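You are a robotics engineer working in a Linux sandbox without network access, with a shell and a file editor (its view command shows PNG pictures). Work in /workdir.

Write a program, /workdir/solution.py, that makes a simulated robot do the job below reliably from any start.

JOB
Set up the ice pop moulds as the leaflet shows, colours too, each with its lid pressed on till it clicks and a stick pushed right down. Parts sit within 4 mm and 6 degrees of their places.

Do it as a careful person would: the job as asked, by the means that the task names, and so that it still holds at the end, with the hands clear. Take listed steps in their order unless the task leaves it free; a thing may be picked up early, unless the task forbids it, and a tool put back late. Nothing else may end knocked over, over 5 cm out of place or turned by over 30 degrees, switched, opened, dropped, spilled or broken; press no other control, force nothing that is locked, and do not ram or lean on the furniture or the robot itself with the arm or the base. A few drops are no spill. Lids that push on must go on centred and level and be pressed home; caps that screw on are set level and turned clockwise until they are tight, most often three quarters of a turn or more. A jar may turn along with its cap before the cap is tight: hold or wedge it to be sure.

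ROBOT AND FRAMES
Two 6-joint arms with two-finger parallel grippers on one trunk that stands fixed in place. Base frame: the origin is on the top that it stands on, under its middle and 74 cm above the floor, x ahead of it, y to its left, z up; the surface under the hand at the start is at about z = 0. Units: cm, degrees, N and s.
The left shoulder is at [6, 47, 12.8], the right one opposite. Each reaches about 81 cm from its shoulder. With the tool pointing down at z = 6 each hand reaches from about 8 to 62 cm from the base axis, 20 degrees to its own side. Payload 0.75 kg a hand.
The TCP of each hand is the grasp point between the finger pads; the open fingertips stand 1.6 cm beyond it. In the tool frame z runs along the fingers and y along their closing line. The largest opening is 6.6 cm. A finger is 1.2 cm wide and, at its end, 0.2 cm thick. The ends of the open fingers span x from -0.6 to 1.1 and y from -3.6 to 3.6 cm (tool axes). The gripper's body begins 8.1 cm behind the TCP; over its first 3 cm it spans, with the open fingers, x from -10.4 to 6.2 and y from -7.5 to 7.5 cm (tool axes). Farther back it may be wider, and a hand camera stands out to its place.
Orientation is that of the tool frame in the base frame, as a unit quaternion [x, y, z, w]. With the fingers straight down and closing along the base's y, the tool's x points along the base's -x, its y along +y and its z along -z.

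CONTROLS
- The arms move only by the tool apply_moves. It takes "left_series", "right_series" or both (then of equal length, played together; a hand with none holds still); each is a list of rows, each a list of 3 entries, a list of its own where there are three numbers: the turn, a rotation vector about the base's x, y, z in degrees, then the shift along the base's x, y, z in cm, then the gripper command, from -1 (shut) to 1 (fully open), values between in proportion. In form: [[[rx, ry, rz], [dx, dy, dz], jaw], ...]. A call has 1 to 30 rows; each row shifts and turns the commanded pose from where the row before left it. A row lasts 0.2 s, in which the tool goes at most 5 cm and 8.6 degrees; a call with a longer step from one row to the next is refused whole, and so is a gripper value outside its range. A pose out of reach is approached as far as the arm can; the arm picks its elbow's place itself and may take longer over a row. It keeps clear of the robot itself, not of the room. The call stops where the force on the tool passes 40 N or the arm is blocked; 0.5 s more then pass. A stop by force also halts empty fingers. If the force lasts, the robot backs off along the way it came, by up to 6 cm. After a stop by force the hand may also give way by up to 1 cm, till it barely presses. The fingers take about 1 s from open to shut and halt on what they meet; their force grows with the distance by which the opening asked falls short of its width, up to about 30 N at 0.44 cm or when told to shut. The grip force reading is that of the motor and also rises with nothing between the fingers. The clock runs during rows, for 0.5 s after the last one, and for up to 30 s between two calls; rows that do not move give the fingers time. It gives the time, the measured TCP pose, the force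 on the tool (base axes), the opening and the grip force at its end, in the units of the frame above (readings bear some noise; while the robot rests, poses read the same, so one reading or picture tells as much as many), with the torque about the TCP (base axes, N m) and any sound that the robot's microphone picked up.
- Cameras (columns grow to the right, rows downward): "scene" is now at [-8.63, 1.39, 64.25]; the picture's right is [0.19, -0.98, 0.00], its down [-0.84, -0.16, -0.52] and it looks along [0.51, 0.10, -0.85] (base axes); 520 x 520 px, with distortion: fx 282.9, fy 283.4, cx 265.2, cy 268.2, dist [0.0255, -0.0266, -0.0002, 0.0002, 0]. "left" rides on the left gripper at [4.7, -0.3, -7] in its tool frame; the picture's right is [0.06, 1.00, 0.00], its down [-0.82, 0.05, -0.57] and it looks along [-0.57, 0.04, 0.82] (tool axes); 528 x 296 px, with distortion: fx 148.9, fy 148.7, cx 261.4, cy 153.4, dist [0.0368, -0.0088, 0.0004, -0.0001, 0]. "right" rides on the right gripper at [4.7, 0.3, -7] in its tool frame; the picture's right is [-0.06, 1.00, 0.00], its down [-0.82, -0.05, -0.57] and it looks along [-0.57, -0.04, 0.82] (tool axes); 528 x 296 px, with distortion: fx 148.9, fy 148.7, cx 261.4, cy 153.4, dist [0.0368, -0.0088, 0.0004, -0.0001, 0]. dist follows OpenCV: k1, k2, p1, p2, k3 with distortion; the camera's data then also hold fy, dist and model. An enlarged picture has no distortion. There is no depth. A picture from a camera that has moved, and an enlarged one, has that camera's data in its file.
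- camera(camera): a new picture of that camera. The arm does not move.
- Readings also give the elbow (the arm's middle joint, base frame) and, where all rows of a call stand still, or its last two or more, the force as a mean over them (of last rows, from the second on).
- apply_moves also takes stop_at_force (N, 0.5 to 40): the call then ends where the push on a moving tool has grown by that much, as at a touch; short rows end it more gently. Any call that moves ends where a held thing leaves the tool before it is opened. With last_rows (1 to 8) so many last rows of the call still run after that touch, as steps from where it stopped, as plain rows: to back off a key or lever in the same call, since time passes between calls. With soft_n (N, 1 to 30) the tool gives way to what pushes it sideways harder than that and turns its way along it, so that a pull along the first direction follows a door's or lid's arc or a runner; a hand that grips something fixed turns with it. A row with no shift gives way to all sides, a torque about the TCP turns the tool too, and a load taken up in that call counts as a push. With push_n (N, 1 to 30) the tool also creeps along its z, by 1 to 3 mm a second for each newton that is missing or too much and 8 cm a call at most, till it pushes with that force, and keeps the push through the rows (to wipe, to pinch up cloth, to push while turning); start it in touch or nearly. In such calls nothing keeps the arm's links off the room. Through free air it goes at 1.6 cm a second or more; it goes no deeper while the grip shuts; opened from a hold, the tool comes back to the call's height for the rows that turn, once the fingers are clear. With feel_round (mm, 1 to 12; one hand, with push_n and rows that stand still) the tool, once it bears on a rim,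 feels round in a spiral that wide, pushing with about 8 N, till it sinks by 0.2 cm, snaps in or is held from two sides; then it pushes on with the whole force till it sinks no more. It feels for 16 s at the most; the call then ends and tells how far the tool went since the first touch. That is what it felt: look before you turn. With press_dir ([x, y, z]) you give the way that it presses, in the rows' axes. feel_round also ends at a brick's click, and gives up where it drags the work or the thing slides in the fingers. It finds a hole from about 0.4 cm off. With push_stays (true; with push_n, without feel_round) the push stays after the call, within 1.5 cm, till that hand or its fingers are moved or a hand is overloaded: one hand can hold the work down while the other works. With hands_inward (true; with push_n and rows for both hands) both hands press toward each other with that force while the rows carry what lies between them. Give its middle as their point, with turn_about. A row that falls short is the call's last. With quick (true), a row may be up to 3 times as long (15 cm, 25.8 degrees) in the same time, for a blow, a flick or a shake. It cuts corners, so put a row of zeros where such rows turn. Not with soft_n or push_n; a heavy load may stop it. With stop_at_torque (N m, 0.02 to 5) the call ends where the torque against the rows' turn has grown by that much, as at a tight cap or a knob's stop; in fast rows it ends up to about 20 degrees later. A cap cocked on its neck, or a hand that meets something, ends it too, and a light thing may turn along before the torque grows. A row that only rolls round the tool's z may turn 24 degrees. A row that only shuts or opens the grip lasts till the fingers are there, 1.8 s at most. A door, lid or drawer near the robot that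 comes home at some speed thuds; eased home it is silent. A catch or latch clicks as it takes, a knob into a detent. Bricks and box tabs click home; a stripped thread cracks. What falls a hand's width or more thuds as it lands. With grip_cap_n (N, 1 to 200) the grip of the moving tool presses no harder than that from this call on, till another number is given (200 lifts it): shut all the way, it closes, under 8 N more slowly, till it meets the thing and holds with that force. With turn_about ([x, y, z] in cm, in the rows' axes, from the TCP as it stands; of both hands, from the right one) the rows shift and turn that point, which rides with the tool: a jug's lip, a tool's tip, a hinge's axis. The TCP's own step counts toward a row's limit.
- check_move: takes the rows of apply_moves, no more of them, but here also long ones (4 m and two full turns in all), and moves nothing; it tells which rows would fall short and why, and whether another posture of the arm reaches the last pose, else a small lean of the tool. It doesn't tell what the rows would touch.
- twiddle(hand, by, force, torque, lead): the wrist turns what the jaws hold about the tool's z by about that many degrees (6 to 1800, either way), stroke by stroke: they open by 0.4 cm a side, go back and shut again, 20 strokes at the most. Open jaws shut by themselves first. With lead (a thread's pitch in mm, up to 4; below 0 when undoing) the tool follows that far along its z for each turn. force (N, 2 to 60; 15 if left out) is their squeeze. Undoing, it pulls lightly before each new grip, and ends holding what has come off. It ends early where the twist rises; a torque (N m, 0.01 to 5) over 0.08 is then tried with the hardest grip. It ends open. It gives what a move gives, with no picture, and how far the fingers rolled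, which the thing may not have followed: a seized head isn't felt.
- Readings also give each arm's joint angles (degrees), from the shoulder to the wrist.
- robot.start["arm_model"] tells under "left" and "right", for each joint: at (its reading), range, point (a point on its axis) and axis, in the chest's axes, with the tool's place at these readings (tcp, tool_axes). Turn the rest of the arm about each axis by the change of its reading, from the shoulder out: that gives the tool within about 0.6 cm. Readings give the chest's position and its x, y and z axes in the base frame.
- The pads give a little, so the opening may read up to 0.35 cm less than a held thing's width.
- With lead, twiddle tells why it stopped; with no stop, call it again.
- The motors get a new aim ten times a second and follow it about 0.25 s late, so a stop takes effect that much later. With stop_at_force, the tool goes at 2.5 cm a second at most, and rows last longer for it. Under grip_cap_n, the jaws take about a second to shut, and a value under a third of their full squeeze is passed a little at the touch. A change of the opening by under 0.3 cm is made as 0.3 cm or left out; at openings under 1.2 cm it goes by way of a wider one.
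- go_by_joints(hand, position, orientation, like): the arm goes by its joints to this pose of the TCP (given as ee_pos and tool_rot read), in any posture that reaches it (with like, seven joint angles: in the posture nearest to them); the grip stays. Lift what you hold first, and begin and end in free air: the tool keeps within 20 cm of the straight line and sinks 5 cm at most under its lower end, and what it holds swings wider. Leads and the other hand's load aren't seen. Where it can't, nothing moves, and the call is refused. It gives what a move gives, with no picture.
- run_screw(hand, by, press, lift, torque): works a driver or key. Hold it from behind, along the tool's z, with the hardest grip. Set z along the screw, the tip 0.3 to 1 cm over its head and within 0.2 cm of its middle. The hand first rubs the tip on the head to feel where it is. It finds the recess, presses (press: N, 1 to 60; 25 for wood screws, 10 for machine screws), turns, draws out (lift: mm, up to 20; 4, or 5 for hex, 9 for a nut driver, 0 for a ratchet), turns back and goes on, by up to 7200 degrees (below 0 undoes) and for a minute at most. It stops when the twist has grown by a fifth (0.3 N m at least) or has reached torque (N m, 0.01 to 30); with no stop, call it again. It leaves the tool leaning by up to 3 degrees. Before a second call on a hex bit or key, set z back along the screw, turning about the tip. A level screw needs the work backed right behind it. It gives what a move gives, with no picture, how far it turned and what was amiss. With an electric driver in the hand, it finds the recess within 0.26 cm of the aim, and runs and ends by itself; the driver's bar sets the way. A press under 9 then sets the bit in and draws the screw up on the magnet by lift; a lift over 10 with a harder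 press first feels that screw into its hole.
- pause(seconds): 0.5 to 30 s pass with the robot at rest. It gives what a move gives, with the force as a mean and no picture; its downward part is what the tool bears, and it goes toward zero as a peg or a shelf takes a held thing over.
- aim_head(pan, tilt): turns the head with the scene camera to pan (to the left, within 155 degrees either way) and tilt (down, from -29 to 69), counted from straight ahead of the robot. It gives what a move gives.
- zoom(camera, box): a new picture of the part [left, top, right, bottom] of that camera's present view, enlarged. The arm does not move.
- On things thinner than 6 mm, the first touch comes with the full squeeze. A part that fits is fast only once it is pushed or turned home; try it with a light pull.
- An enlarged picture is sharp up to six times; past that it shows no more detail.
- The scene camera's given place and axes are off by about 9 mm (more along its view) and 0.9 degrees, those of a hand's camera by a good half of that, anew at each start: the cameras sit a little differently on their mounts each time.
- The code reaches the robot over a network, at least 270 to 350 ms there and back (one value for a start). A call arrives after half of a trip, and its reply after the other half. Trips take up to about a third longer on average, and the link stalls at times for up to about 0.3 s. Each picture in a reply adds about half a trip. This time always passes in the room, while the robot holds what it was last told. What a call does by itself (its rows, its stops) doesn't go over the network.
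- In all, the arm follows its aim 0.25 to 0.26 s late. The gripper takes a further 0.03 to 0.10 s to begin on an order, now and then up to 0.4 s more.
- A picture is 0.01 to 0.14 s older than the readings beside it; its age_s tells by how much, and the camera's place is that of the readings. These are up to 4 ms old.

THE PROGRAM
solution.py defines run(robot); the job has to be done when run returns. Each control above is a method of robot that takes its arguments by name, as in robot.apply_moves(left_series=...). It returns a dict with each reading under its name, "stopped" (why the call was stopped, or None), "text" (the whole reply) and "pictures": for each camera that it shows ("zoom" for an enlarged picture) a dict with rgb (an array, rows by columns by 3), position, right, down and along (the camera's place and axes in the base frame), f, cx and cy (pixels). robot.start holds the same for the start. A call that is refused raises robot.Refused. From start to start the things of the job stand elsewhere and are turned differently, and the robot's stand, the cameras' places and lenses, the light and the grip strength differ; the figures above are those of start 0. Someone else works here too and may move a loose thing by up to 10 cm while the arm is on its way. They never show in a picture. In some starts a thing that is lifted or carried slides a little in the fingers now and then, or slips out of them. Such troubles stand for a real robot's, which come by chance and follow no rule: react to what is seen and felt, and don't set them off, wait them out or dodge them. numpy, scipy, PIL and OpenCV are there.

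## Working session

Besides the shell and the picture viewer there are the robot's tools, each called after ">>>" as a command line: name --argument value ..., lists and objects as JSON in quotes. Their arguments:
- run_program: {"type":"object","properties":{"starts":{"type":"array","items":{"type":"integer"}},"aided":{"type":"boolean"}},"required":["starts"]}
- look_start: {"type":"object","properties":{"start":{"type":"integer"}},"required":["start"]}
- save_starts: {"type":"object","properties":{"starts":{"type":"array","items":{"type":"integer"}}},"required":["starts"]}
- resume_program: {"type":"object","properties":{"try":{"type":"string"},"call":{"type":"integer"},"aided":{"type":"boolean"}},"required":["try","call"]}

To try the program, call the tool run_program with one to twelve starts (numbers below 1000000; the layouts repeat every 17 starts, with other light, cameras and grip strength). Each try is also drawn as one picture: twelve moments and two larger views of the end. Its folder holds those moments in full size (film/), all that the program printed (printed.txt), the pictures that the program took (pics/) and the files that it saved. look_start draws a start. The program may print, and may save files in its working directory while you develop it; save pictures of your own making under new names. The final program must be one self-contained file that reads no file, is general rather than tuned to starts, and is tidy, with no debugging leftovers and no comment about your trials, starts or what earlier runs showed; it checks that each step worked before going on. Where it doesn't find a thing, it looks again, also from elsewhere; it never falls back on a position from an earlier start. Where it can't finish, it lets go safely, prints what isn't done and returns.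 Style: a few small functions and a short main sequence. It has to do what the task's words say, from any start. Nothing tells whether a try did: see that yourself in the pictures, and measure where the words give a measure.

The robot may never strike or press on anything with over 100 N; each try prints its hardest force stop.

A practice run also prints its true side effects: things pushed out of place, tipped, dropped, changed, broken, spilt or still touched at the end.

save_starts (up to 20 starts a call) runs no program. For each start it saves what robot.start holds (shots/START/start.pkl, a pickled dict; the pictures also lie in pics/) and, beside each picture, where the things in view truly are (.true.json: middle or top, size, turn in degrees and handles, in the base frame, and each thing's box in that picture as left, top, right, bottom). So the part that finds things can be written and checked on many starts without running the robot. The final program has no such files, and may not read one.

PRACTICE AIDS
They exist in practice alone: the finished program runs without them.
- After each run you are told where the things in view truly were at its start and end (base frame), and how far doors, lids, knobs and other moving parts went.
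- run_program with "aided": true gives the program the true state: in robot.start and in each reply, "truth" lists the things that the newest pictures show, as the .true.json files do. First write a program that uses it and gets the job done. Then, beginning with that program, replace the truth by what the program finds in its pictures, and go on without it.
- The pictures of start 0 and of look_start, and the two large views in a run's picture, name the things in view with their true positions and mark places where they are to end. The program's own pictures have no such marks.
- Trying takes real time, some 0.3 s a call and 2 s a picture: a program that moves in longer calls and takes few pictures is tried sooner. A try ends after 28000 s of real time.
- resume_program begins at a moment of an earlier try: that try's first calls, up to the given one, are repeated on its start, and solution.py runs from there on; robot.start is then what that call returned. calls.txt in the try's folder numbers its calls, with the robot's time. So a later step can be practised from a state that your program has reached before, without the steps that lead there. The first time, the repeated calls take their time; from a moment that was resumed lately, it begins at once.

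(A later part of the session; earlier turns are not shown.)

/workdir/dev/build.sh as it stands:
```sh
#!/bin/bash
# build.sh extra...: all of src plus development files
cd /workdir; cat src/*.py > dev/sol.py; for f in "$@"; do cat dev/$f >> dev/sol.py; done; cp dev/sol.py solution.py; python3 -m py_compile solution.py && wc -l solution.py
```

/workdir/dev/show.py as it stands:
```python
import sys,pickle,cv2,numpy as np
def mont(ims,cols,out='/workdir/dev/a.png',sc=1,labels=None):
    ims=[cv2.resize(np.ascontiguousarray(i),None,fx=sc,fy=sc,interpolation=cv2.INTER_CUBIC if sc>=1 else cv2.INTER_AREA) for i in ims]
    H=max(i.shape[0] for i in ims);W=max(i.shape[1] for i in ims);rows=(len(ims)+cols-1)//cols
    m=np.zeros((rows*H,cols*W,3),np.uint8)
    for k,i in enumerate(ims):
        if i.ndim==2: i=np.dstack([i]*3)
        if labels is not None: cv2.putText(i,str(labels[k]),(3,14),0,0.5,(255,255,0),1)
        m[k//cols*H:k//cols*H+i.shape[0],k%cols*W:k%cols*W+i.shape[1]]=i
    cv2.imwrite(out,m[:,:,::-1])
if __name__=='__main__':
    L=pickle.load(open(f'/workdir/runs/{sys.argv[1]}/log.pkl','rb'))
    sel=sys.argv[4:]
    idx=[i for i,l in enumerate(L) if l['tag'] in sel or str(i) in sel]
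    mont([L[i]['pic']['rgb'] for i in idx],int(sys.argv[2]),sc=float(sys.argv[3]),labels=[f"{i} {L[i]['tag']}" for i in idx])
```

```bash
cd /workdir; cat src/c_vision.py src/d_cell.py
```

```text
# ---------------------------------------------------------------- pictures

HUES = {"blue": (215, 16, 32, 0.25, 0.5), "pink": (341, 12, 26, 0.3, 0.5), "green": (110, 28, 55, 0.25, 0.5),
        "yellow": (46, 9, 18, 0.6, 0.78), "wood": (39, 6, 13, 0.2, 0.35), "brown": (22, 12, 18, 0.25, 0.35)}


def likeness(rgb, colour):
    """How well each pixel has the colour, from 0 to 1."""
    h, s, v = cv2.split(cv2.cvtColor(rgb / 255, cv2.COLOR_RGB2HSV))
    if colour in ("white", "steel"):
        return ramp(s, 0.38, 0.22) * ramp(v, 0.14, 0.26)
    if colour == "black":
        return ramp(v, 0.3, 0.17) * ramp(s * v, 0.09, 0.05)
    hue, near, far, pale, full = HUES[colour]
    match = ramp(abs((h - hue + 180) % 360 - 180), far, near) * ramp(s, pale, full) * ramp(v, 0.04, 0.12)
    return match * ramp(s, 0.85, 0.72) if colour == "wood" else match


def white_balance(picture):
    """The gains that give the table top its usual tint and brightness."""
    view = View(picture, np.ones(3, np.float32))
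    u = view.pixels(np.mgrid[8:56, -40:41, 0:1].reshape(3, -1).T)
    column, row = u[view.shows(u)].astype(int).T
    samples = view.rgb[row, column][None]
    samples = samples[likeness(samples, "brown") > 0.5]
    usual = np.float32([120, 82, 58])
    return usual / np.median(samples, axis=0) if len(samples) > 100 else np.ones(3, np.float32)


class View:
    """A picture with its lens and the pose T of its camera."""

    def __init__(self, picture, gains):
        self.rgb = picture["rgb"] * gains
        self.size = np.array(self.rgb.shape[1::-1])
        self.focal = np.array([picture["f"], picture.get("fy", picture["f"])])
        self.centre = np.array([picture["cx"], picture["cy"]])
        self.dist = picture.get("dist", np.zeros(5))
        u, _, v = np.linalg.svd(np.array([picture["right"], picture["down"], picture["along"]]).T)
        self.T = pose(u @ v, picture["position"])

    def pixels(self, points):
        Q = put(inv(self.T), points)
        x = Q[..., :2] / np.maximum(Q[..., 2:], 0.1)
        r2 = np.minimum((x * x).sum(-1, keepdims=True), 5)
        k1, k2, p1, p2 = self.dist[:4]
        x = x * (1 + k1 * r2 + k2 * r2 * r2 + 2 * (x @ [p2, p1])[..., None]) + r2 * [p2, p1]
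        return x * self.focal + self.centre

    def ground(self, pixel, z):
        """The point at height z that the pixel shows."""
        x = (np.asarray(pixel) - self.centre) / self.focal
        r2 = x @ x
        ray = self.T[:3, :3] @ np.r_[x / (1 + self.dist[0] * r2 + self.dist[1] * r2 * r2), 1]
        return self.T[:3, 3] + ray * (z - self.T[2, 3]) / min(ray[2], -0.02)

    def shows(self, pixels, border=4):
        return (pixels > border).all(-1) & (pixels < self.size - 1 - border).all(-1)

    def paint(self, part, image, value, scale=1, origin=0):
        for solid in part.shape.solids:
            points = ((self.pixels(put(part.T, solid)) + 0.5) * scale - 0.5 - origin) * 16
            cv2.fillConvexPoly(image, cv2.convexHull(np.clip(points, -1e5, 1e5).astype(np.int32)), value, shift=4)
        return image


def hidden(eye, points, others):
    """Which points lie behind or in one of the other parts."""
    blocked = np.zeros(len(points), bool)
    for other in others:
        back = inv(other.T @ other.shape.frame)
        start, rays = put(back, eye), put(back, points) - put(back, eye)
        t = (other.shape.boxes + [[-0.1], [0.1]] - start)[:, :, None] / (rays + 1e-9)
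        enter, leave = t.min(1).max(-1), t.max(1).min(-1)
        blocked |= ((enter < leave) & (leave > 0) & (enter < 1 - 0.45 / norm(rays, axis=1))).any(0)
    return blocked


def outline(view, part, others=(), count=260):
    """Visible points of the part's silhouette, with their pixels and outward directions in the picture."""
    A, B = put(part.T, part.shape.edges[:, 0]), put(part.T, part.shape.edges[:, 1])
    N1, N2 = part.shape.edges[:, 2] @ part.T[:3, :3].T, part.shape.edges[:, 3] @ part.T[:3, :3].T
    eye, along = view.T[:3, 3], view.T[:3, 2]
    keep = (((eye - A) * N1).sum(1) * ((eye - A) * N2).sum(1) < 0) & (np.maximum(A @ along, B @ along) > eye @ along + 1)
    A, B, N = A[keep], B[keep], (N1 + N2)[keep]
    lengths = np.minimum(norm(view.pixels(A) - view.pixels(B), axis=1), 800)
    ends = np.cumsum(lengths)
    t = np.arange(1, lengths.sum(), max(2.5, lengths.sum() / count))
    i = np.searchsorted(ends, t)
    P = B[i] + (A[i] - B[i]) * ((ends[i] - t) / lengths[i])[:, None]
    out = unit(np.cross(P - eye, B[i] - A[i]))
    out *= np.sign((out * N[i]).sum(1))[:, None]
    u = view.pixels(P)
    d = unit(view.pixels(P + 0.01 * unit(B[i] - A[i])) - u)[:, ::-1] * [1, -1]
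    d *= np.sign((d * (view.pixels(P + 0.01 * out) - u)).sum(1))[:, None]
    keep = view.shows(u) & ((P - eye) @ along > 1)
    keep[keep] = ~hidden(eye, P[keep], [o for o in others if o is not part])
    return P[keep], u[keep], d[keep]


def find_edges(view, u, d, colour, reach):
    """Offsets along d at which the colour ends; where that was found; where the robot is not in the way."""
    t = np.arange(-reach - 4, reach + 5)
    line, across = u[:, None] + d[:, None] * t[:, None], d[:, None, ::-1] * [1.2, -1.2]
    profile = sum(cv2.remap(view.rgb, (line + k * across).astype(np.float32), None, cv2.INTER_LINEAR,
                            borderMode=cv2.BORDER_REPLICATE) for k in (-1, 0, 1)) / 3
    like, dark = likeness(profile, colour), likeness(profile, "black") * (colour != "black")
    slope = norm(gaussian_filter1d(profile, 0.9, axis=1, order=1), axis=2)
    inside = np.maximum(like[:, 1:-7], (like[:, :-8] + like[:, 2:-6]) / 2)
    contrast = np.clip(inside - (like[:, 6:-2] + like[:, 7:-1] + like[:, 8:]) / 3, 0, 1)
    before, peak, after = slope[:, 3:-5], slope[:, 4:-4], slope[:, 5:-3]
    score = contrast * np.sqrt(peak) * (peak >= before) * (peak > after) * (1 - 0.3 * (t[4:-4] / reach) ** 2)
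    i, j = np.arange(len(u)), score.argmax(1)
    fine = (after - before)[i, j] / (2 * (2 * peak - before - after)[i, j] + 1e-6)
    found = (score[i, j] > 0) & (contrast[i, j] > 0.25) & (peak[i, j] > 2) & (dark[i, j + 8] < 0.6)
    free = np.maximum(dark[:, reach], dark[:, reach + 8]) < 0.6
    return t[4:-4][j] + np.clip(fine, -0.5, 0.5), found, free


Fit = collections.namedtuple("Fit", "motion share count spread")


def fit(views, parts, pivot, sigma, reaches, others=()):
    """The motion of the parts, about the pivot and of about the size sigma, that lays their outlines
    on the pictures; the share of the outline that then lies on an edge; the number of such points; the covariance."""
    x, sigma, share, count = np.zeros(6), np.array(sigma) + 1e-6, 0, 0
    for reach in reaches:
        frame = pivot @ twist(x)
        moved = [p.at(frame @ inv(pivot) @ p.T) for p in parts]
        around = [o for o in others if o not in parts] + moved
        rows, offsets, visible = [np.zeros((0, 6))], [np.zeros(0)], 0
        for view, part in itertools.product(views, moved):
            P, u, d = outline(view, part, around)
            if len(P):
                offset, found, free = find_edges(view, u, d, part.colour, reach)
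                visible += (free | found).sum()
                P, u, d, axes = P[found], u[found], d[found], frame[:3, :3].T[:, None]
                steps = np.r_[axes + 0 * P, np.radians(np.cross(axes, P - frame[:3, 3]))]
                rows.append(((view.pixels(P + 1e-3 * steps) - u) * d).sum(-1).T * 1e3)
                offsets.append(offset[found])
        J, offset, step = np.concatenate(rows), np.concatenate(offsets), np.zeros(6)
        for scale in reach * np.array([0.6, 0.35, 0.2, 0.15, 0.15]):
            weight = (1 + ((offset - J @ step) / scale) ** 2) ** -2 / max(2, reach) ** 2
            step = np.linalg.solve(J.T * weight @ J + np.diag(sigma ** -2), J.T * weight @ offset - x / sigma ** 2)
        x = untwist(twist(x) @ twist(step))
        count = (abs(offset - J @ step) < 0.4 * reach).sum()
        share = count / max(visible, 1)
    return Fit(pivot @ twist(x) @ inv(pivot), share, count, inv(J.T * weight @ J + np.diag(sigma ** -2)))


def scan(view, candidates, radius, taken=()):
    """Slides each candidate's silhouette over the picture; gives them, shifted, the best match first."""
    outer = np.ptp(view.pixels(put(candidates[0].T, candidates[0].shape.corners)), axis=0).max()
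    scale = min(1, (160 if candidates[0].kind == "row" else 50) / outer)
    like = likeness(view.rgb, candidates[0].colour)
    gain = 2 * like - 1 + 0.6 * (1 - like) * likeness(view.rgb, "black")
    for part in taken:
        view.paint(part, gain, -0.3)
    pad, r = 400, int(radius * scale) + 1
    gain = np.pad(cv2.resize(gain, None, fx=scale, fy=scale, interpolation=cv2.INTER_AREA), pad, constant_values=-0.3)
    ranked = []
    for part in candidates:
        u = view.pixels(put(part.T, part.shape.corners)) * scale
        low, high = np.floor(u.min(0)).astype(int) - 3, np.ceil(u.max(0)).astype(int) + 3
        if min(low) - r < -pad or (high + r + pad > gain.shape[::-1]).any():
            continue
        mask = view.paint(part, np.zeros((high - low)[::-1], np.float32), 1, scale, low)
        mask -= 0.4 * (cv2.dilate(mask, np.ones((5, 5))) - mask)
        window = gain[pad + low[1] - r:pad + high[1] + r, pad + low[0] - r:pad + high[0] + r]
        _, best, _, where = cv2.minMaxLoc(cv2.matchTemplate(window, mask, cv2.TM_CCORR))
        middle = view.ground(view.pixels(part.middle) + (np.array(where) - r) / scale, part.middle[2])
        ranked.append((best, part.at(shift(*middle - part.middle) @ part.T)))
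    return [part for _, part in sorted(ranked, key=lambda item: -item[0])]


def blobs(mask, least):
    """The middles and extents of the mask's patches, the largest first."""
    _, _, stats, middles = cv2.connectedComponentsWithStats(mask.astype(np.uint8))
    order = 1 + np.argsort(-stats[1:, 4])
    return [(middles[i], stats[i, :4]) for i in order if stats[i, 4] >= least]


# ---------------------------------------------------------------- the table and what is on it

FLAT = [1, 1, 0, 0, 0, 6]
FREE = [1, 1, 1, 3, 3, 3]


class Cell:
    """The robot's link, its latest readings, and the parts that are known."""

    def __init__(self, robot):
        self.robot, self.readings, self.parts = robot, robot.start, []
        self.gains = {name: white_balance(p) for name, p in robot.start["pictures"].items()}
        self.scene_error = np.eye(4)
        self.arms = [Arm(self, "left"), Arm(self, "right")]
        self.fixtures = [Part("pole", "black", np.eye(4))]
        self.fixtures += [Part("foot", "black", shift(*arm.shoulder[:2])) for arm in self.arms]

    def all(self, kind, placed=None):
        return [p for p in self.parts if p.kind == kind and placed in (None, p.placed)]

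    def one(self, kind):
        return self.all(kind)[0]

    def picture(self, camera):
        return View(self.robot.camera(camera=camera)["pictures"][camera], self.gains[camera])

    def scene(self):
        view = self.picture("scene")
        view.T = view.T @ self.scene_error
        return view

    def zoom(self, camera, whole, points, margin=6):
        """An enlarged picture of the points, from where the whole one was taken."""
        u = whole.pixels(points)
        low, high = np.maximum(u.min(0) - margin, 0), np.minimum(u.max(0) + margin, whole.size)
        half = whole.size / 2 * np.clip(((high - low) / whole.size).max(), 1 / 6, 1)
        middle = np.clip((low + high) / 2, half, whole.size - half)
        box = [int(v) for v in np.r_[middle - half, middle + half]]
        view = View(self.robot.zoom(camera=camera, box=box)["pictures"]["zoom"], self.gains[camera])
        view.T = whole.T
        return view


def resting(kind, colour, middle):
    """The ways in which a part can rest on the table with its middle over the given point."""
    step = 15 if kind in ("mould", "lid") else 6
    turns = range(-150, -29, step) if kind == "leaflet" else range(0, 180, step)
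    parts = [Part(kind, colour, turn("z", angle)) for angle in turns]
    return [p.at(shift(*(middle - p.middle)[:2]) @ p.T) for p in parts]


def identify(cell, whole, kind, colour, pixel, extent):
    """The part that a patch of its colour in the scene picture shows, or None."""
    guesses = resting(kind, colour, whole.ground(pixel, SHAPES[kind].middle[2]))
    view = cell.zoom("scene", whole, np.concatenate([put(g.T, g.shape.corners) for g in guesses]))
    radius = 0.4 * max(extent[2:]) * view.focal[0] / whole.focal[0]
    best, most = None, 0
    for guess in scan(view, guesses, radius, cell.parts)[:3]:
        found = fit([view], [guess], guess.T, FLAT if cell.all("holder") else FREE,
                    (14, 9, 9) if kind == "row" else (14, 9, 5, 3, 3), cell.parts)
        if found.share > 0.5 and found.count > max(most, 50):
            best, most = guess.at(found.motion @ guess.T), found.count
    return best


def search(cell, whole, kind, colour, number):
    """Looks for parts of a kind among the unexplained patches of their colour, till there are enough."""
    mask = (likeness(cv2.GaussianBlur(whole.rgb, (3, 3), 0.6), colour) > 0.5).astype(np.uint8)
    if kind in ("row", "leaflet"):
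        mask = cv2.morphologyEx(mask, cv2.MORPH_CLOSE, np.ones((13, 13) if kind == "row" else (5, 5)))
    if kind == "lid":
        mask &= whole.rgb.min(2) > 95
    for _ in range(number + 8):
        if sum(p.colour == colour for p in cell.all(kind)) >= number:
            return
        known = np.zeros_like(mask)
        for part in cell.parts:
            whole.paint(part, known, 1)
        mask &= 1 - cv2.dilate(known, np.ones((5, 5)))
        ranked = []
        for pixel, extent in blobs(cv2.morphologyEx(mask, cv2.MORPH_OPEN, np.ones((3, 3))), 25):
            point = whole.ground(pixel, SHAPES[kind].middle[2])
            sample = whole.paint(resting(kind, colour, point)[5], np.zeros_like(mask), 1)
            size = max(extent[2:]) / max(*cv2.boundingRect(sample)[2:], 1)
            if -12 < point[0] < 90 and abs(point[1]) < 80 and norm(point[:2]) > 6 and 0.4 < size < 2.6:
                ranked.append((abs(np.log(size)), pixel, extent))
        if not ranked:
            return
        _, pixel, (left, top, width, height) = min(ranked, key=lambda item: item[0])
        part = identify(cell, whole, kind, colour, pixel, (left, top, width, height))
        if part:
            cell.parts.append(part)
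        else:
            mask[top:top + height, left:left + width] = 0
```

```bash
cd /workdir; cat src/e_arm.py src/f_travel.py
```

```text
# ---------------------------------------------------------------- the arms

UPPER, BEND, FORE, HAND = 30.594, 11.31, 30.0, 19.97
LIMITS = np.array([[-172, -100, 5, -172, 12, -172], [172, 68, 172, 172, 124, 172]])
FRICTION = np.array([0.27, 0.62, 0.4, 0.2, 0.18, 0.42])
ERRORS = np.array([2, 0.7, 0.7, 4, 4, 4] + [0.7] * 3 + [0.35] * 3 + [1.2, 1.2, 0.3, 0.15, 0.15, 1])
PARKED = np.array([160, -25, 110, 0, 95, 60])


class Trouble(Exception):
    """A step did not work."""


def sag(q):
    """How far the aim has to lie off the joint angles to bear the arm's weight."""
    upper, fore = np.sin(np.radians([q[1] + BEND, q[1] + q[2]]))
    return np.array([0, -1.1 * (upper + 0.6 * fore), -0.35 * fore, 0, 0, 0])


def between(a, b, step):
    return list(np.linspace(a, b, int(abs(b - a).max() / step) + 2)[1:])


class Arm:
    """Joint angles q are meant as read; errors holds what the joints, the camera and the foot are off by."""

    def __init__(self, cell, name):
        self.cell, self.name, self.side = cell, name, 1 if name == "right" else -1
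        self.shoulder = np.add(cell.readings["arm_model"][name]["point"][1], cell.readings["chest position"])
        self.lens = View(cell.readings["pictures"][name], 1)
        self.mount = inv(self.read()) @ self.lens.T
        self.errors, self.play, self.opening = np.zeros(18), np.zeros(6), 6.6
        self.aim = self.q + sag(self.q)
        self.held = self.grip = None

    def reading(self, name):
        return np.array(self.cell.readings[f"{self.name}_{name}"])

    def read(self):
        return pose(Rotation.from_quat(self.reading("tool_rot")).as_matrix(), self.reading("ee_pos"))

    @property
    def q(self):
        return self.angles(self.read())

    def links(self, q):
        """The frames of the shoulder, elbow, wrist and tool of a faultless arm."""
        shoulder = shift(*self.shoulder) @ turn("z", self.side * q[0]) @ turn("y", q[1] + BEND)
        elbow = shoulder @ shift(z=UPPER) @ turn("y", q[2] - BEND)
        wrist = elbow @ shift(z=FORE) @ turn("z", self.side * q[3]) @ turn("y", q[4])
        return shoulder, elbow, wrist, wrist @ shift(z=HAND) @ turn("z", self.side * q[5])

    def angles(self, T):
        """The inverse of links; a pose beyond reach is drawn in toward the shoulder."""
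        x, y, z = T[:3, 3] - HAND * T[:3, 2] - self.shoulder
        out = min(np.hypot(x, y), np.sqrt(max((UPPER + FORE - 0.01) ** 2 - z * z, 0)))
        d2, waist = out * out + z * z, np.degrees(np.arctan2(y, x))
        elbow = np.arccos(np.clip((d2 - UPPER ** 2 - FORE ** 2) / (2 * UPPER * FORE), -1, 1))
        upper = np.arctan2(out, z) - np.arctan2(FORE * np.sin(elbow), UPPER + FORE * np.cos(elbow))
        upper, elbow = np.degrees([upper, elbow])
        M = inv(turn("z", waist) @ turn("y", upper + elbow)) @ T
        roll, pitch, spin = np.degrees([np.arctan2(M[1, 2], M[0, 2]), np.arccos(np.clip(M[2, 2], -1, 1)),
                                        np.arctan2(M[2, 1], -M[2, 0])])
        return np.array([self.side * waist, upper - BEND, elbow + BEND, self.side * roll, pitch, self.side * spin])

    def tool(self, q=None):
        """Where the tool truly is."""
        return twist(self.errors[12:]) @ self.links((self.q if q is None else q) + self.errors[:6])[3]

    def eye(self, q=None):
        return self.tool(q) @ self.mount @ twist(self.errors[6:12])

    def solve(self, T):
        return self.angles(inv(twist(self.errors[12:])) @ T) - self.errors[:6]

    def reaches(self, T):
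        q = self.solve(T)
        return q[2] > BEND + 14 and (q > LIMITS[0]).all() and (q < LIMITS[1]).all()

    def rows(self, path):
        """Rows for a path of joint angles, each joint's aim leading by its friction."""
        rows, last = [], self.aim - sag(self.aim) - self.play
        for q in path:
            self.play = np.clip(self.play + 10 * (q - last), -FRICTION, FRICTION)
            A, B = self.links(self.aim)[3], self.links(q + sag(q) + self.play)[3]
            spin, step = untwist(B @ inv(A))[3:], B[:3, 3] - A[:3, 3]
            n = int(max(norm(spin) / 8, norm(step) / 4.5)) + 1
            rows += [[list(spin / n), list(step / n), self.opening / 3.3 - 1]] * n
            last, self.aim = q, q + sag(q) + self.play
        return rows

    def play_rows(self, rows, **options):
        for i in range(0, len(rows), 30):
            self.cell.readings = self.cell.robot.apply_moves(**{self.name + "_series": rows[i:i + 30]}, **options)
            if self.cell.readings["stopped"]:
                break
        return self.cell.readings["stopped"]

    def follow(self, path, **options):
        """Moves along the joint angles through free air; tells why it stopped, if it did."""
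        stopped = self.play_rows(self.rows(path), **options)
        self.aim = self.q + sag(self.q) + self.play
        if self.held:
            self.held.T = self.tool() @ self.grip
        return stopped

    def line(self, T, step=1.0):
        """The joint angles along the straight way to T."""
        start = self.tool()
        x = untwist(inv(start) @ T)
        n = int(max(norm(x[:3]), norm(x[3:]) / 4) / step) + 1
        return [self.solve(start @ twist(x * (i + 1) / n)) for i in range(n)]

    def settle(self, T, within=0.05):
        """Makes up for what the soft joints fall short of T by."""
        for _ in range(4):
            distance, angle = gap(self.tool(), T)
            if distance < within and angle < 6 * within:
                break
            self.follow(self.line(T))

    def jaws(self, opening, **options):
        self.opening = min(opening, 6.6)
        self.play_rows([[[0, 0, 0], [0, 0, 0], self.opening / 3.3 - 1]], **options)
        return self.reading("grip_width")

    def look(self, points=None):
        """A picture from the hand, enlarged to the points if there are any."""
        self.lens.T = self.eye()
        view = self.cell.picture(self.name) if points is None else self.cell.zoom(self.name, self.lens, points)
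        view.T = self.lens.T
        return view


# ---------------------------------------------------------------- room to move

def balls(arm, q, opening):
    """Centres and radii of balls that fill the hand and the forearm; the fingers come first."""
    y = opening / 2
    rods = [[(0.45 * i, j * (y + 0.25), 1.35, 0.25), (1.2 * i, j * (y + 1.9), -6, 1.9)] for i in (-1, 1) for j in (-1, 1)]
    rods += [[(0, -5.2, -10, 2.9), (0, 5.2, -10, 2.9)], [(0, 0, -11, 3), (-7.3, 0, -11, 3.7)],
             [(2, 0, -9.5, 1.5), (*arm.mount[:3, 3] + [0.3, 0, -0.4], 1.7)], [(0, 0, -12, 3.2), (0, 0, -HAND, 4.5)]]
    _, elbow, wrist, tool = arm.links(q + arm.errors[:6])
    rods.append([(0, 0, -HAND, 5), (*put(inv(tool), elbow[:3, 3]), 4)])
    spheres = np.concatenate([np.linspace(*rod, 7) for rod in rods])
    return put(arm.tool(q), spheres[:, :3]), spheres[:, 3]


def distances(points, obstacles):
    """How far each point is from the nearest obstacle or the table."""
    nearest = points[:, 2]
    for part in obstacles:
        local, boxes = put(inv(part.T @ part.shape.frame), points), part.shape.boxes[:, :, None]
        beyond = np.maximum(boxes[:, 0] - local, local - boxes[:, 1])
        nearest = np.minimum(nearest, (norm(np.maximum(beyond, 0), axis=2) + np.minimum(beyond.max(2), 0)).min(0))
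    return nearest


def clearance(cell, arm, path, ignore=(), opening=None, finger_bonus=0.0):
    """The least room round the arm along the path."""
    centres, radii = np.concatenate([np.c_[balls(arm, q, opening or arm.opening)] for q in path]).T[:3].T, balls(arm, path[0], 1)[1]
    obstacles = [p for p in cell.parts + cell.fixtures if p not in ignore and p is not arm.held]
    room = distances(centres, obstacles).reshape(len(path), -1) - radii
    room[:, :28] += finger_bonus
    return room.min(1)


def load_clearance(cell, arm, path):
    """The least room round the held part along the path."""
    if not arm.held:
        return np.full(len(path), np.inf)
    low, high = arm.held.shape.corners.min(0), arm.held.shape.corners.max(0)
    grid = np.stack(np.meshgrid(*[np.linspace(a, b, int((b - a) / 3) + 2) for a, b in zip(low, high)]), -1)
    points = np.concatenate([put(arm.tool(q) @ arm.grip, grid.reshape(-1, 3)) for q in path])
    obstacles = [p for p in cell.parts + cell.fixtures if p is not arm.held]
    return distances(points, obstacles).reshape(len(path), -1).min(1)


def raised(arm, q, height, out):
    """The posture in which the hand and its load are over the height, and no farther out than given."""
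    T = arm.tool(q)
    low = min(T[2, 3] - 2, put(T @ arm.grip, arm.held.shape.corners)[:, 2].min() if arm.held else np.inf)
    radial = (T[:3, 3] - arm.shoulder)[:2]
    inward = -unit(radial) * max(norm(radial) - out, 0)
    return np.clip(arm.solve(shift(*inward, max(height - low, 0)) @ T), *LIMITS)


def travel(cell, arm, goal):
    """Takes the arm to the joint angles by the lowest and shortest way that is clear, with the other arm parked."""
    for other in cell.arms:
        if other is not arm and abs(goal - PARKED).max() > 1:
            park(cell, other)
    start, options = arm.q, []
    for height, out in itertools.product((0, 11, 16, 22, 30), (90, 44, 32)):
        stops = [start, raised(arm, start, height, 90), raised(arm, start, height, out),
                 raised(arm, goal, height, out), raised(arm, goal, height, 90), goal]
        path = [q for a, b in zip(stops, stops[1:]) if abs(a - b).max() > 0.01 for q in between(a, b, 3)] or [goal]
        room = np.minimum(clearance(cell, arm, path), load_clearance(cell, arm, path))
        places = np.array([arm.tool(q)[:3, 3] for q in path])
        needed = np.minimum(room[0] + 0.3 * norm(places - places[0], axis=1), room[-1] + 0.3 * norm(places - places[-1], axis=1))
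        options.append(((room - np.minimum(needed - 0.2, 3)).min(), room.min(), path))
        if options[-1][0] >= 0:
            break
    _, least, path = max(options, key=lambda option: option[0])
    if least < -0.3:
        raise Trouble("no clear way for the arm")
    stopped = arm.follow(path[:-1][::2] + [goal])
    if stopped:
        raise Trouble(f"the arm was stopped: {stopped}")


def park(cell, arm):
    if abs(arm.q - PARKED).max() > 6:
        travel(cell, arm, PARKED)


def pointing(position, yaw, lean=0):
    """A tool pose: fingers down, leaning toward the yaw, with the camera on the near and lower side."""
    return shift(*position) @ turn("z", yaw) @ turn("y", 180 - lean)


# ---------------------------------------------------------------- first look and calibration

COLOURS = ("pink", "green", "yellow")


def clear_view(cell):
    """Swings both arms out of the picture, drawn in and high over what is not known yet."""
    for arm in cell.arms:
        folded = np.r_[arm.q[0], PARKED[1:]]
        if arm.follow(between(arm.q, folded, 5) + between(folded, PARKED, 6)):
            raise Trouble("an arm was stopped on its way back")


def survey(cell):
    whole = cell.scene()
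    search(cell, whole, "holder", "blue", 1)
    holder = cell.one("holder")
    level = upright(holder.T) @ inv(holder.T)
    cell.scene_error = inv(whole.T) @ level @ whole.T
    whole.T, holder.T = level @ whole.T, upright(holder.T)
    for kind, colour, number in [("leaflet", "white", 1), ("stand", "steel", 1), *[("mould", c, 2) for c in COLOURS],
                                 ("row", "wood", 1), ("lid", "white", 6)]:
        search(cell, whole, kind, colour, number)
    row = cell.one("row")
    cell.parts.remove(row)
    cell.parts += [Part("rack", "brown", row.T)] + [Part("stick", "wood", row.T @ shift(x, 0, RACK_FLOOR)) for x in RACK_SLOTS]
    return whole


def locate_eye(cell, arm, view, spread):
    """The hand camera's pose and its weight, from the parts that it sees; None where they do not fit."""
    marks = [p for p in cell.parts if p.kind in ("holder", "mould", "lid")]
    guesses = np.random.default_rng(0).normal(size=(25 if spread else 4, 6)) * [0, 0, 0, 4, 4, 3] * (spread or 0.5)
    expected = view.T
    for guess in [np.zeros(6), *guesses]:
        view.T = expected @ twist(guess)
        found = fit([view], marks, view.T, [1.5, 1.5, 1.5, 4, 4, 4], (20, 12, 7, 4, 3), cell.parts)
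        if found.share > 0.7 and found.count > 120:
            view.T = inv(found.motion) @ view.T
            return view.T, inv(np.linalg.cholesky(found.spread + np.diag([0.05] * 3 + [0.1] * 3) ** 2))


def calibrate(cell, arm):
    """Finds the arm's errors by looking at the parts from several postures."""
    sightings = []

    def misfits(errors):
        arm.errors = errors
        return np.concatenate([errors / ERRORS] + [weight @ untwist(inv(T) @ arm.eye(q)) for q, T, weight in sightings])

    for out, waist, yaw, lean in [(40, 55, 0, 0), (40, 55, 60, 0), (44, 50, 0, 30), (44, 50, -55, 20), (40, 45, -70, -15),
                                  (28, 35, 0, -15), (28, 50, 70, 15), (34, 65, 20, 25), (44, 65, -30, 0)]:
        place = put(shift(*arm.shoulder[:2]) @ turn("z", arm.side * waist), [out, 0, 19])
        goal = arm.solve(pointing(place, arm.side * (waist + yaw), lean))
        if clearance(cell, arm, [goal]).min() < 4:
            continue
        travel(cell, arm, goal)
        seen = locate_eye(cell, arm, arm.look(), not sightings)
        if seen:
            sightings.append((arm.q, *seen))
            arm.errors = least_squares(misfits, arm.errors, loss="soft_l1").x
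    print(arm.name, len(sightings), arm.errors, misfits(arm.errors)[18:].std())
    if len(sightings) < 5:
        raise Trouble(f"the {arm.name} hand's camera does not make out the parts")
```

```bash
cd /workdir; cat dev/dbg.py dev/e4.py dev/fm.py dev/tr.py
```

```text
# ---------------------------------------------------------------- development only
import pickle, time, os
np.set_printoptions(precision=2, suppress=True, linewidth=200)
class Spy:
    def __init__(s, robot):
        s.r, s.start, s.Refused, s.log, s.tag, s.state, s.n = robot, robot.start, robot.Refused, [], '', robot.start, 0
    def __getattr__(s, name):
        def call(**kw):
            z = getattr(s.r, name)(**kw); s.n += 1
            if 'time' in z: s.state = z
            if z.get('truth'): s.truth = z['truth']
            if name in ('camera', 'zoom'):
                s.log.append(dict(n=s.n, tag=s.tag, cam=kw['camera'], box=kw.get('box'), pic=list(z['pictures'].values())[0], truth=z.get('truth'),
                    state={k: v for k, v in s.state.items() if k not in ('pictures', 'text', 'truth', 'arm_model')}))
            return z
        return call
    def save(s): pickle.dump(s.log, open('log.pkl', 'wb'))
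def draw(view, parts, others=(), sc=1, col=(0,255,255)):
    im = cv2.resize(np.clip(view.rgb,0,255).astype(np.uint8), None, fx=sc, fy=sc, interpolation=cv2.INTER_CUBIC)
    for p in parts:
        for x, y in outline(view, p, others, 150)[1]:
            cv2.circle(im, (int(round(((x+.5)*sc-.5)*16)), int(round(((y+.5)*sc-.5)*16))), 10, col, -1, cv2.LINE_AA, 4)
    return im
def draw_fit(view, parts, others=(), sc=1, reach=5, im=None):
    if im is None: im = cv2.resize(np.clip(view.rgb,0,255).astype(np.uint8), None, fx=sc, fy=sc, interpolation=cv2.INTER_CUBIC)
    def dot(p,c): cv2.circle(im, (int(round(((p[0]+.5)*sc-.5)*16)), int(round(((p[1]+.5)*sc-.5)*16))), 14, c, -1, cv2.LINE_AA, 4)
    for p in parts:
        P,u,d=outline(view,p,others,140)
        if not len(P): continue
        o,f,fr=find_edges(view,u,d,p.colour,reach)
        for i in range(len(u)):
            dot(u[i],(0,255,255) if f[i] and abs(o[i])<1.2 else (255,255,0) if f[i] else (255,0,255) if fr[i] else (90,90,90))
            if f[i] and abs(o[i])>=1.2: dot(u[i]+d[i]*o[i],(255,0,0))
    return im
def crop(im,view,parts,sc,size):
    u=np.concatenate([view.pixels(put(p.T,p.shape.corners)) for p in parts]); c=(u.min(0)+u.max(0))/2*sc
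    return cv2.getRectSubPix(im,(size,size),(float(c[0]),float(c[1])))
_fit=fit; DBG=dict(on=False,n=0,tag='',robot=None)
def fit(views,parts,pivot,sigma,reaches,others=(),**kw):
    r=_fit(views,parts,pivot,sigma,reaches,others,**kw)
    if DBG['on']:
        moved=[p.at(r.motion@p.T) for p in parts]; oth=[o for o in others if o not in parts]+moved
        x=untwist(inv(pivot)@r.motion@pivot)
        for v in views:
            DBG['n']+=1
            im=draw_fit(v,moved,oth,1); cv2.putText(im,f"{DBG['n']} c{DBG['robot'].n} {parts[0].kind} {r.share:.2f} {r.count}",(3,14),0,.5,(255,255,0),1)
            cv2.imwrite(f"f{DBG['n']:03d}.jpg",im[:,:,::-1],[1,88])
        print(f"   fit#{DBG['n']} c{DBG['robot'].n} {parts[0].kind}x{len(parts)} share {r.share:.2f} n {r.count} moved",x)
    return r
def start_debug(robot):
    robot=Spy(robot); DBG['robot']=robot; return robot
def tell_truth(robot,kind,near=None):
    ts=[t for t in getattr(robot,'truth',[]) if kind in t['name']]
    if near is not None: ts=sorted(ts,key=lambda t:norm(np.array(t['centre'])-near))[:1]
    for t in ts: print('   TRUTH',t['name'],t['centre'],t['yaw'],t.get('tilt'))
_print=print; _dbg=[]
def print(*a,**k):
    if DBG['robot'] is None: return _print(*a,**k)
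    if not _dbg: _dbg.append(open('dbg.txt','w'))
    _print(*a,file=_dbg[0],flush=True,**k)
def status(arm,tag=''):
    r=arm.cell.readings; print(f"  {tag} c{DBG['robot'].n} tcp",arm.tool()[:3,3],'F',arm.reading('force'),'w',arm.reading('grip_width'),r['stopped'] or '',r.get('sound') or '')
def run(robot):
    robot=start_debug(robot); cell=Cell(robot); t0=time.process_time()
    try:
        clear_view(cell); robot.tag='survey'; whole=survey(cell)
        for p in cell.parts: print(p,p.T[:3,3],round(heading(p.T),1))
        cv2.imwrite('survey.png',draw(whole,cell.parts,cell.parts,2)[:,:,::-1])
        robot.tag='cal'
        for arm in cell.arms[::-1]: calibrate(cell,arm)
        print('cpu',time.process_time()-t0,'calls',robot.n)
        DBG['on']=True; robot.tag='holder'
        holder,stand=cell.one('holder'),cell.one('stand'); best=[]
        for arm,yaw,lean,flip in itertools.product(cell.arms,(0,180),(0,15,25,35,45,55),(0,180)):
            G=pointing((0.5*np.sin(np.radians(lean))*(1-yaw/90),0,.7+.7*np.sin(np.radians(lean))),yaw,lean)@shift(z=-1.6)
            goal=stand.T@turn('z',flip)@shift(z=SHOULDER)
            if arm.reaches(shift(z=3)@holder.T@G) and arm.reaches(shift(z=3)@goal@G):
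                qa,qb=arm.solve(holder.T@G),arm.solve(goal@G)
                best.append((abs(lean-15)+.05*abs(qa-qb).max()+.05*abs(qb[5]),arm,G,flip,lean))
        _,arm,G,flip,lean=min(best,key=lambda b:b[0]); print(arm.name,lean,flip)
        arm.opening=3.5
        goal=stand.T@turn('z',flip)@shift(z=SHOULDER)
        travel(cell,arm,arm.solve(shift(z=7)@goal@G)); v=arm.look(); f=fit([v],[stand],stand.T,[1,1,.2,.3,.3,3],(12,7,4,3),cell.parts)
        travel(cell,arm,arm.solve(shift(z=5)@holder.T@G))
        for i in range(2):
            v=arm.look(); f=fit([v],[holder],holder.T,[1,1,.2,.5,.5,3],(12,7,4,3),cell.parts); holder.T=f.motion@holder.T
            T=shift(z=2.5*(1-i))@holder.T@G
            for k in range(4): arm.follow(arm.line(T)); print('   err',untwist(inv(T)@arm.tool()))
        print(arm.jaws(0)); status(arm,'gripped')
        arm.held,arm.grip=holder,inv(arm.tool())@holder.T
        def regard():
            v=arm.look(); f=fit([v],[holder],arm.tool(),[.3,.2,.3,2,4,2],(12,7,4,3),cell.parts); holder.T=f.motion@holder.T; arm.grip=inv(arm.tool())@holder.T
            print('  holder',untwist(holder.T)); tell_truth(robot,'holder'); return v
        regard()
        arm.follow(arm.line(shift(z=3)@arm.tool())); status(arm,'lifted'); regard()
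        travel(cell,arm,arm.solve(shift(z=2.2)@goal@inv(arm.grip)))
        for i in range(2):
            v=regard(); f=fit([v],[stand],stand.T,[1,1,.2,.3,.3,3],(12,7,4,3),cell.parts)
            sv=cell.zoom('scene',whole,put(stand.T,[[14,8,0],[-14,8,8],[14,-8,8],[-14,-8,0],[14,8,8],[-14,8,0],[14,-8,0],[-14,-8,8]]))
            a=fit([sv],[stand],stand.T,[1,1,.2,.3,.3,3],(12,7,4,3),cell.parts); b=fit([sv],[holder],holder.T,[1,1,.2,2,2,3],(12,7,4,3),cell.parts)
            print('  scene rel',untwist(inv(a.motion@goal)@b.motion@holder.T),'hand rel',untwist(inv(f.motion@goal)@holder.T)); tell_truth(robot,'stand')
            T=shift(z=1.6)@goal@inv(arm.grip); arm.settle(T); print('   err',untwist(inv(T)@arm.tool()))
        for z in (1.0,.5,0,-.3):
            T=shift(z=z)@goal@inv(arm.grip); arm.follow(arm.line(T,.3)); print('   err',z,untwist(inv(T)@arm.tool())); status(arm)
        regard()
        arm.follow(arm.line(shift(y=3 if stand.T[1,3]<0 else -2)@arm.tool(),.3)); status(arm,'drag')
        arm.follow(arm.line(shift(x=5)@arm.tool(),.3)); status(arm,'drag')
        arm.follow(arm.line(shift(x=2)@arm.tool(),.3)); status(arm,'drag')
        print(cell.readings['text'])
        arm.jaws(3); arm.held=None; arm.follow(arm.line(shift(z=6)@arm.tool())); park(cell,arm)
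        cell.scene(); tell_truth(robot,'stand'); tell_truth(robot,'holder')
    finally: robot.save()
import sys,cv2,glob
from show import mont
run=sys.argv[1]; cols=int(sys.argv[2]); sc=float(sys.argv[3]); idx=[]
for a in sys.argv[4:]:
    if '-' in a: lo,hi=a.split('-'); idx+=range(int(lo),int(hi)+1)
    else: idx.append(int(a))
ims=[cv2.imread(f'/workdir/runs/{run}/f{i:03d}.jpg') for i in idx]; ims=[i[:,:,::-1] for i in ims if i is not None]
if len({i.shape for i in ims})>1: ims=[cv2.resize(i,None,fx=296/i.shape[0],fy=296/i.shape[0],interpolation=cv2.INTER_AREA) if 0 else i for i in ims]
mont(ims,cols,sc=sc)
import json,glob
def truth(i):
    out=[]
    for c in ('scene','left','right'):
        for t in json.load(open(f'/workdir/shots/{i}/pics/000_{c}.true.json'))['things']:
            if not any(o['name']==t['name'] and o['centre']==t['centre'] for o in out): out.append(t)
    return out
if __name__=='__main__':
    for i in range(17):
        print('---',i)
        for t in sorted(truth(i),key=lambda t:t['name']):
            if 'stick' in t['name'] and 0: continue
            print('  ',t['name'],t['centre'],t['yaw'],t['size'] if i==0 else '', [k for k in t if k not in('name','centre','size','yaw','tilt','foot_top_z','box')] or '')
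```

```bash
cd /workdir; nproc; ls runs; cat dev/show.py dev/s11.py; python3 dev/tr.py | head -60
```

```text
2
002_start1
003_start0
004_start0
005_start0
006_start1
006_start2
006_start6
006_start9
007_start0
008_start0
008_start13
008_start15
008_start16
008_start6
009_start0
009_start1
009_start15
010_start1
010_start4
010_start7
import sys,pickle,cv2,numpy as np
def mont(ims,cols,out='/workdir/dev/a.png',sc=1,labels=None):
    ims=[cv2.resize(np.ascontiguousarray(i),None,fx=sc,fy=sc,interpolation=cv2.INTER_CUBIC if sc>=1 else cv2.INTER_AREA) for i in ims]
    H=max(i.shape[0] for i in ims);W=max(i.shape[1] for i in ims);rows=(len(ims)+cols-1)//cols
    m=np.zeros((rows*H,cols*W,3),np.uint8)
    for k,i in enumerate(ims):
        if i.ndim==2: i=np.dstack([i]*3)
        if labels is not None: cv2.putText(i,str(labels[k]),(3,14),0,0.5,(255,255,0),1)
        m[k//cols*H:k//cols*H+i.shape[0],k%cols*W:k%cols*W+i.shape[1]]=i
    cv2.imwrite(out,m[:,:,::-1])
if __name__=='__main__':
    L=pickle.load(open(f'/workdir/runs/{sys.argv[1]}/log.pkl','rb'))
    sel=sys.argv[4:]
    idx=[i for i,l in enumerate(L) if l['tag'] in sel or str(i) in sel]
    mont([L[i]['pic']['rgb'] for i in idx],int(sys.argv[2]),sc=float(sys.argv[3]),labels=[f"{i} {L[i]['tag']}" for i in idx])
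from dimfit import *
class R: pass
for s in range(17):
    r=R(); r.start=pickle.load(open(f'/workdir/shots/{s}/start.pkl','rb')); cell=Cell(r); tr=truth(s)
    st=[t for t in tr if 'stand' in t['name']]; ho=[t for t in tr if 'holder' in t['name']]
    if not st: print(s,'no stand'); continue
    S=shift(*st[0]['centre'][:2])@turn('z',st[0]['yaw'])
    def need(arm,T,z,yaws=(0,180)):
        for lean in range(0,91,10):
            for yaw in yaws:
                if arm.reaches(T@pointing((0,0,z),yaw,lean)): return lean
        return 99
    L,Rr=cell.arms; H=shift(*ho[0]['centre'][:2])@turn('z',ho[0]['yaw'])
    print(s,st[0]['centre'][:2],st[0]['yaw'],'holder',[need(a,H,5) for a in cell.arms],'Lm',max(need(L,S@shift(*c),14) for c in SLOTS),'Rlid',sorted(need(Rr,S@shift(*c),11,(0,90,180,270)) for c in SLOTS),'Rst',sorted(need(Rr,S@shift(*c),20.5) for c in SLOTS),sorted(need(Rr,S@shift(*c),20.5,(90,270)) for c in SLOTS))
--- 0
   green ice pop mould [13.6, 24.5, 3.6] 94.0 [4.5, 2.6, 7.2] 
   green ice pop mould [20.3, 39.3, 3.6] -44.0 [4.5, 2.6, 7.2] 
   ice pop mould stand [25.3, 9.3, 3.1] -88.0 [24.0, 13.0, 6.1] 
   ice pop stick [39.1, -15.6, 6.3] -67.0 [1.0, 0.2, 11.4] 
   ice pop stick [40.7, -18.6, 6.3] -67.0 [1.0, 0.2, 11.4] 
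   ice pop stick [42.0, -21.7, 6.3] -67.0 [1.0, 0.2, 11.4] 
   ice pop stick [43.1, -25.0, 6.3] -67.0 [1.0, 0.2, 11.4] 
   ice pop stick [44.7, -28.0, 6.3] -67.0 [1.0, 0.2, 11.4] 
   ice pop stick [46.0, -31.1, 6.3] -67.0 [1.0, 0.2, 11.4] 
   mould holder [44.2, 13.5, 1.2] -98.0 [24.0, 13.0, 2.4] 
   mould lid [17.6, -9.1, 1.1] 109.0 [4.7, 2.9, 2.1] 
   mould lid [12.7, -17.8, 1.1] -112.0 [4.7, 2.9, 2.1] 
   pink ice pop mould [26.5, 52.2, 3.6] -77.0 [4.5, 2.6, 7.2] 
   pink ice pop mould [46.8, 34.3, 3.6] 71.0 [4.5, 2.6, 7.2] 
   yellow ice pop mould [10.5, 16.1, 3.6] 154.0 [4.5, 2.6, 7.2] 
   yellow ice pop mould [24.6, 26.2, 3.6] 37.0 [4.5, 2.6, 7.2] 
--- 1
   green ice pop mould [30.2, 36.5, 3.6] 157.0  
   green ice pop mould [43.3, 40.7, 3.6] -17.0  
   ice pop mould stand [28.8, 9.2, 3.1] 78.0  
   ice pop stick [49.6, -17.5, 6.3] -84.0  
   ice pop stick [50.2, -20.9, 6.3] -84.0  
   ice pop stick [50.6, -24.3, 6.3] -84.0  
   ice pop stick [50.7, -27.7, 6.3] -84.0  
   ice pop stick [51.3, -31.0, 6.3] -84.0  
   ice pop stick [51.6, -34.4, 6.3] -84.0  
   mould holder [49.9, 0.1, 1.2] -89.0  
   mould lid [26.4, -9.2, 1.1] -85.0  
   mould lid [18.0, -18.4, 1.1] -118.0  
   pink ice pop mould [23.1, 36.5, 3.6] -106.0  
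   pink ice pop mould [22.2, 50.0, 3.6] 172.0  
   yellow ice pop mould [22.6, 26.2, 3.6] -103.0  
   yellow ice pop mould [40.6, 30.0, 3.6] -1.0  
--- 2
   green ice pop mould [42.9, 28.0, 3.6] 32.0  
   green ice pop mould [29.8, 33.1, 3.6] -20.0  
   ice pop mould stand [16.1, 11.8, 3.1] 89.0  
   ice pop stick [45.3, -18.1, 6.3] -59.0  
   ice pop stick [47.2, -20.9, 6.3] -59.0  
   ice pop stick [48.9, -23.9, 6.3] -59.0  
   ice pop stick [50.5, -26.9, 6.3] -59.0  
   ice pop stick [52.4, -29.7, 6.3] -59.0  
   ice pop stick [54.1, -32.7, 6.3] -59.0  
   mould holder [53.9, -2.5, 1.2] -180.0  
   mould lid [21.5, -6.3, 1.1] 115.0  
   mould lid [26.4, -22.8, 1.1] 70.0  
   pink ice pop mould [23.9, 29.4, 3.6] 79.0  
   pink ice pop mould [31.2, 43.4, 3.6] -57.0  
   yellow ice pop mould [28.2, 15.8, 3.6] -91.0  
   yellow ice pop mould [39.3, 11.9, 3.6] -115.0  
--- 3
   green ice pop mould [22.4, 28.9, 3.6] -99.0  
   green ice pop mould [27.7, 35.9, 3.6] 55.0  
   ice pop mould stand [21.3, 5.0, 3.1] -90.0  
   ice pop stick [37.3, -16.5, 6.3] -100.0  
   ice pop stick [36.9, -19.9, 6.3] -100.0  
   ice pop stick [36.3, -23.2, 6.3] -100.0  
   ice pop stick [35.4, -26.5, 6.3] -100.0  
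   ice pop stick [35.1, -29.9, 6.3] -100.0  
```

View /workdir/start0/pics/000_scene.png

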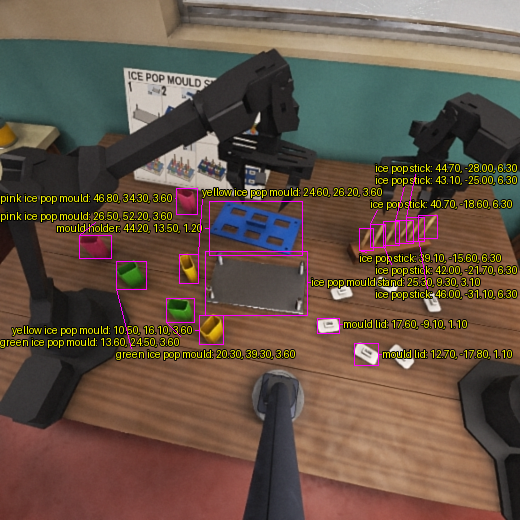

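```bash
cd /workdir/dev; head -5 dimfit.py; ./build.sh dbg.py; cd /workdir/dev; python3 s11.py; python3 - <<'E'
import cv2
from show import mont
ims=[cv2.imread(f'/workdir/shots/{i}/pics/000_scene.png')[60:440,:,::-1] for i in range(17)]
mont(ims,4,sc=0.85,labels=list(range(17)))
E
```

```text
import sys; sys.path.insert(0,'/workdir/dev')
from sol import *
import sol
from show import mont
from tr import truth
795 solution.py
0 [25.3, 9.3] -88.0 holder [0, 50] Lm 0 Rlid [0, 0, 10, 20, 30, 30] Rst [0, 10, 20, 30, 40, 40] [0, 10, 50, 50, 99, 99]
1 [28.8, 9.2] 78.0 holder [30, 30] Lm 0 Rlid [0, 0, 10, 20, 30, 40] Rst [0, 10, 20, 30, 40, 40] [0, 20, 99, 99, 99, 99]
2 [16.1, 11.8] 89.0 holder [50, 30] Lm 0 Rlid [0, 0, 10, 10, 30, 30] Rst [0, 10, 20, 20, 40, 40] [0, 10, 90, 99, 99, 99]
3 [21.3, 5.0] -90.0 holder [0, 10] Lm 0 Rlid [0, 0, 0, 0, 10, 20] Rst [0, 0, 0, 10, 20, 30] [0, 0, 0, 20, 80, 90]
4 [22.7, 5.3] 174.0 holder [20, 40] Lm 0 Rlid [0, 0, 0, 0, 10, 10] Rst [0, 0, 10, 60, 60, 90] [0, 0, 10, 20, 20, 20]
5 [31.2, 5.9] -91.0 holder [10, 30] Lm 0 Rlid [0, 0, 0, 10, 20, 30] Rst [0, 10, 20, 30, 30, 40] [0, 10, 30, 40, 99, 99]
6 [29.9, 18.8] -131.0 holder [20, 99] Lm 0 Rlid [20, 30, 40, 50, 60, 80] Rst [30, 40, 50, 60, 70, 90] [80, 90, 99, 99, 99, 99]
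7 [22.9, -4.8] -62.0 holder [99, 10] Lm 20 Rlid [0, 0, 0, 0, 0, 0] Rst [0, 0, 0, 0, 0, 0] [0, 0, 0, 0, 0, 0]
8 [19.9, 4.3] -127.0 holder [0, 40] Lm 0 Rlid [0, 0, 0, 0, 10, 20] Rst [0, 0, 0, 10, 20, 30] [0, 0, 0, 10, 50, 60]
9 [22.7, 9.8] -151.0 holder [20, 99] Lm 0 Rlid [0, 0, 0, 20, 20, 40] Rst [0, 20, 20, 30, 40, 50] [0, 20, 20, 40, 40, 60]
10 [20.7, 7.2] 44.0 holder [0, 50] Lm 0 Rlid [0, 0, 0, 10, 20, 30] Rst [0, 0, 10, 20, 30, 40] [0, 0, 10, 30, 50, 60]
11 [28.2, 1.4] -155.0 holder [99, 60] Lm 0 Rlid [0, 0, 0, 0, 0, 20] Rst [0, 0, 0, 10, 20, 30] [0, 0, 0, 10, 20, 40]
12 [18.5, 0.2] -67.0 holder [0, 10] Lm 0 Rlid [0, 0, 0, 0, 0, 0] Rst [0, 0, 0, 0, 0, 20] [0, 0, 0, 0, 0, 20]
13 [21.3, 5.0] -90.0 holder [99, 10] Lm 0 Rlid [0, 0, 0, 0, 10, 20] Rst [0, 0, 0, 10, 20, 30] [0, 0, 0, 20, 80, 90]
14 [25.6, 2.5] -52.0 holder [99, 30] Lm 0 Rlid [0, 0, 0, 0, 0, 10] Rst [0, 0, 0, 10, 20, 40] [0, 0, 0, 10, 10, 30]
15 [23.0, 13.3] -174.0 holder [0, 99] Lm 0 Rlid [0, 10, 20, 20, 30, 40] Rst [40, 50, 60, 99, 99, 99] [20, 20, 30, 30, 40, 50]
16 [23.3, -2.7] -6.0 holder [99, 0] Lm 20 Rlid [0, 0, 0, 0, 0, 0] Rst [0, 0, 0, 0, 0, 0] [0, 0, 0, 0, 0, 0]
```

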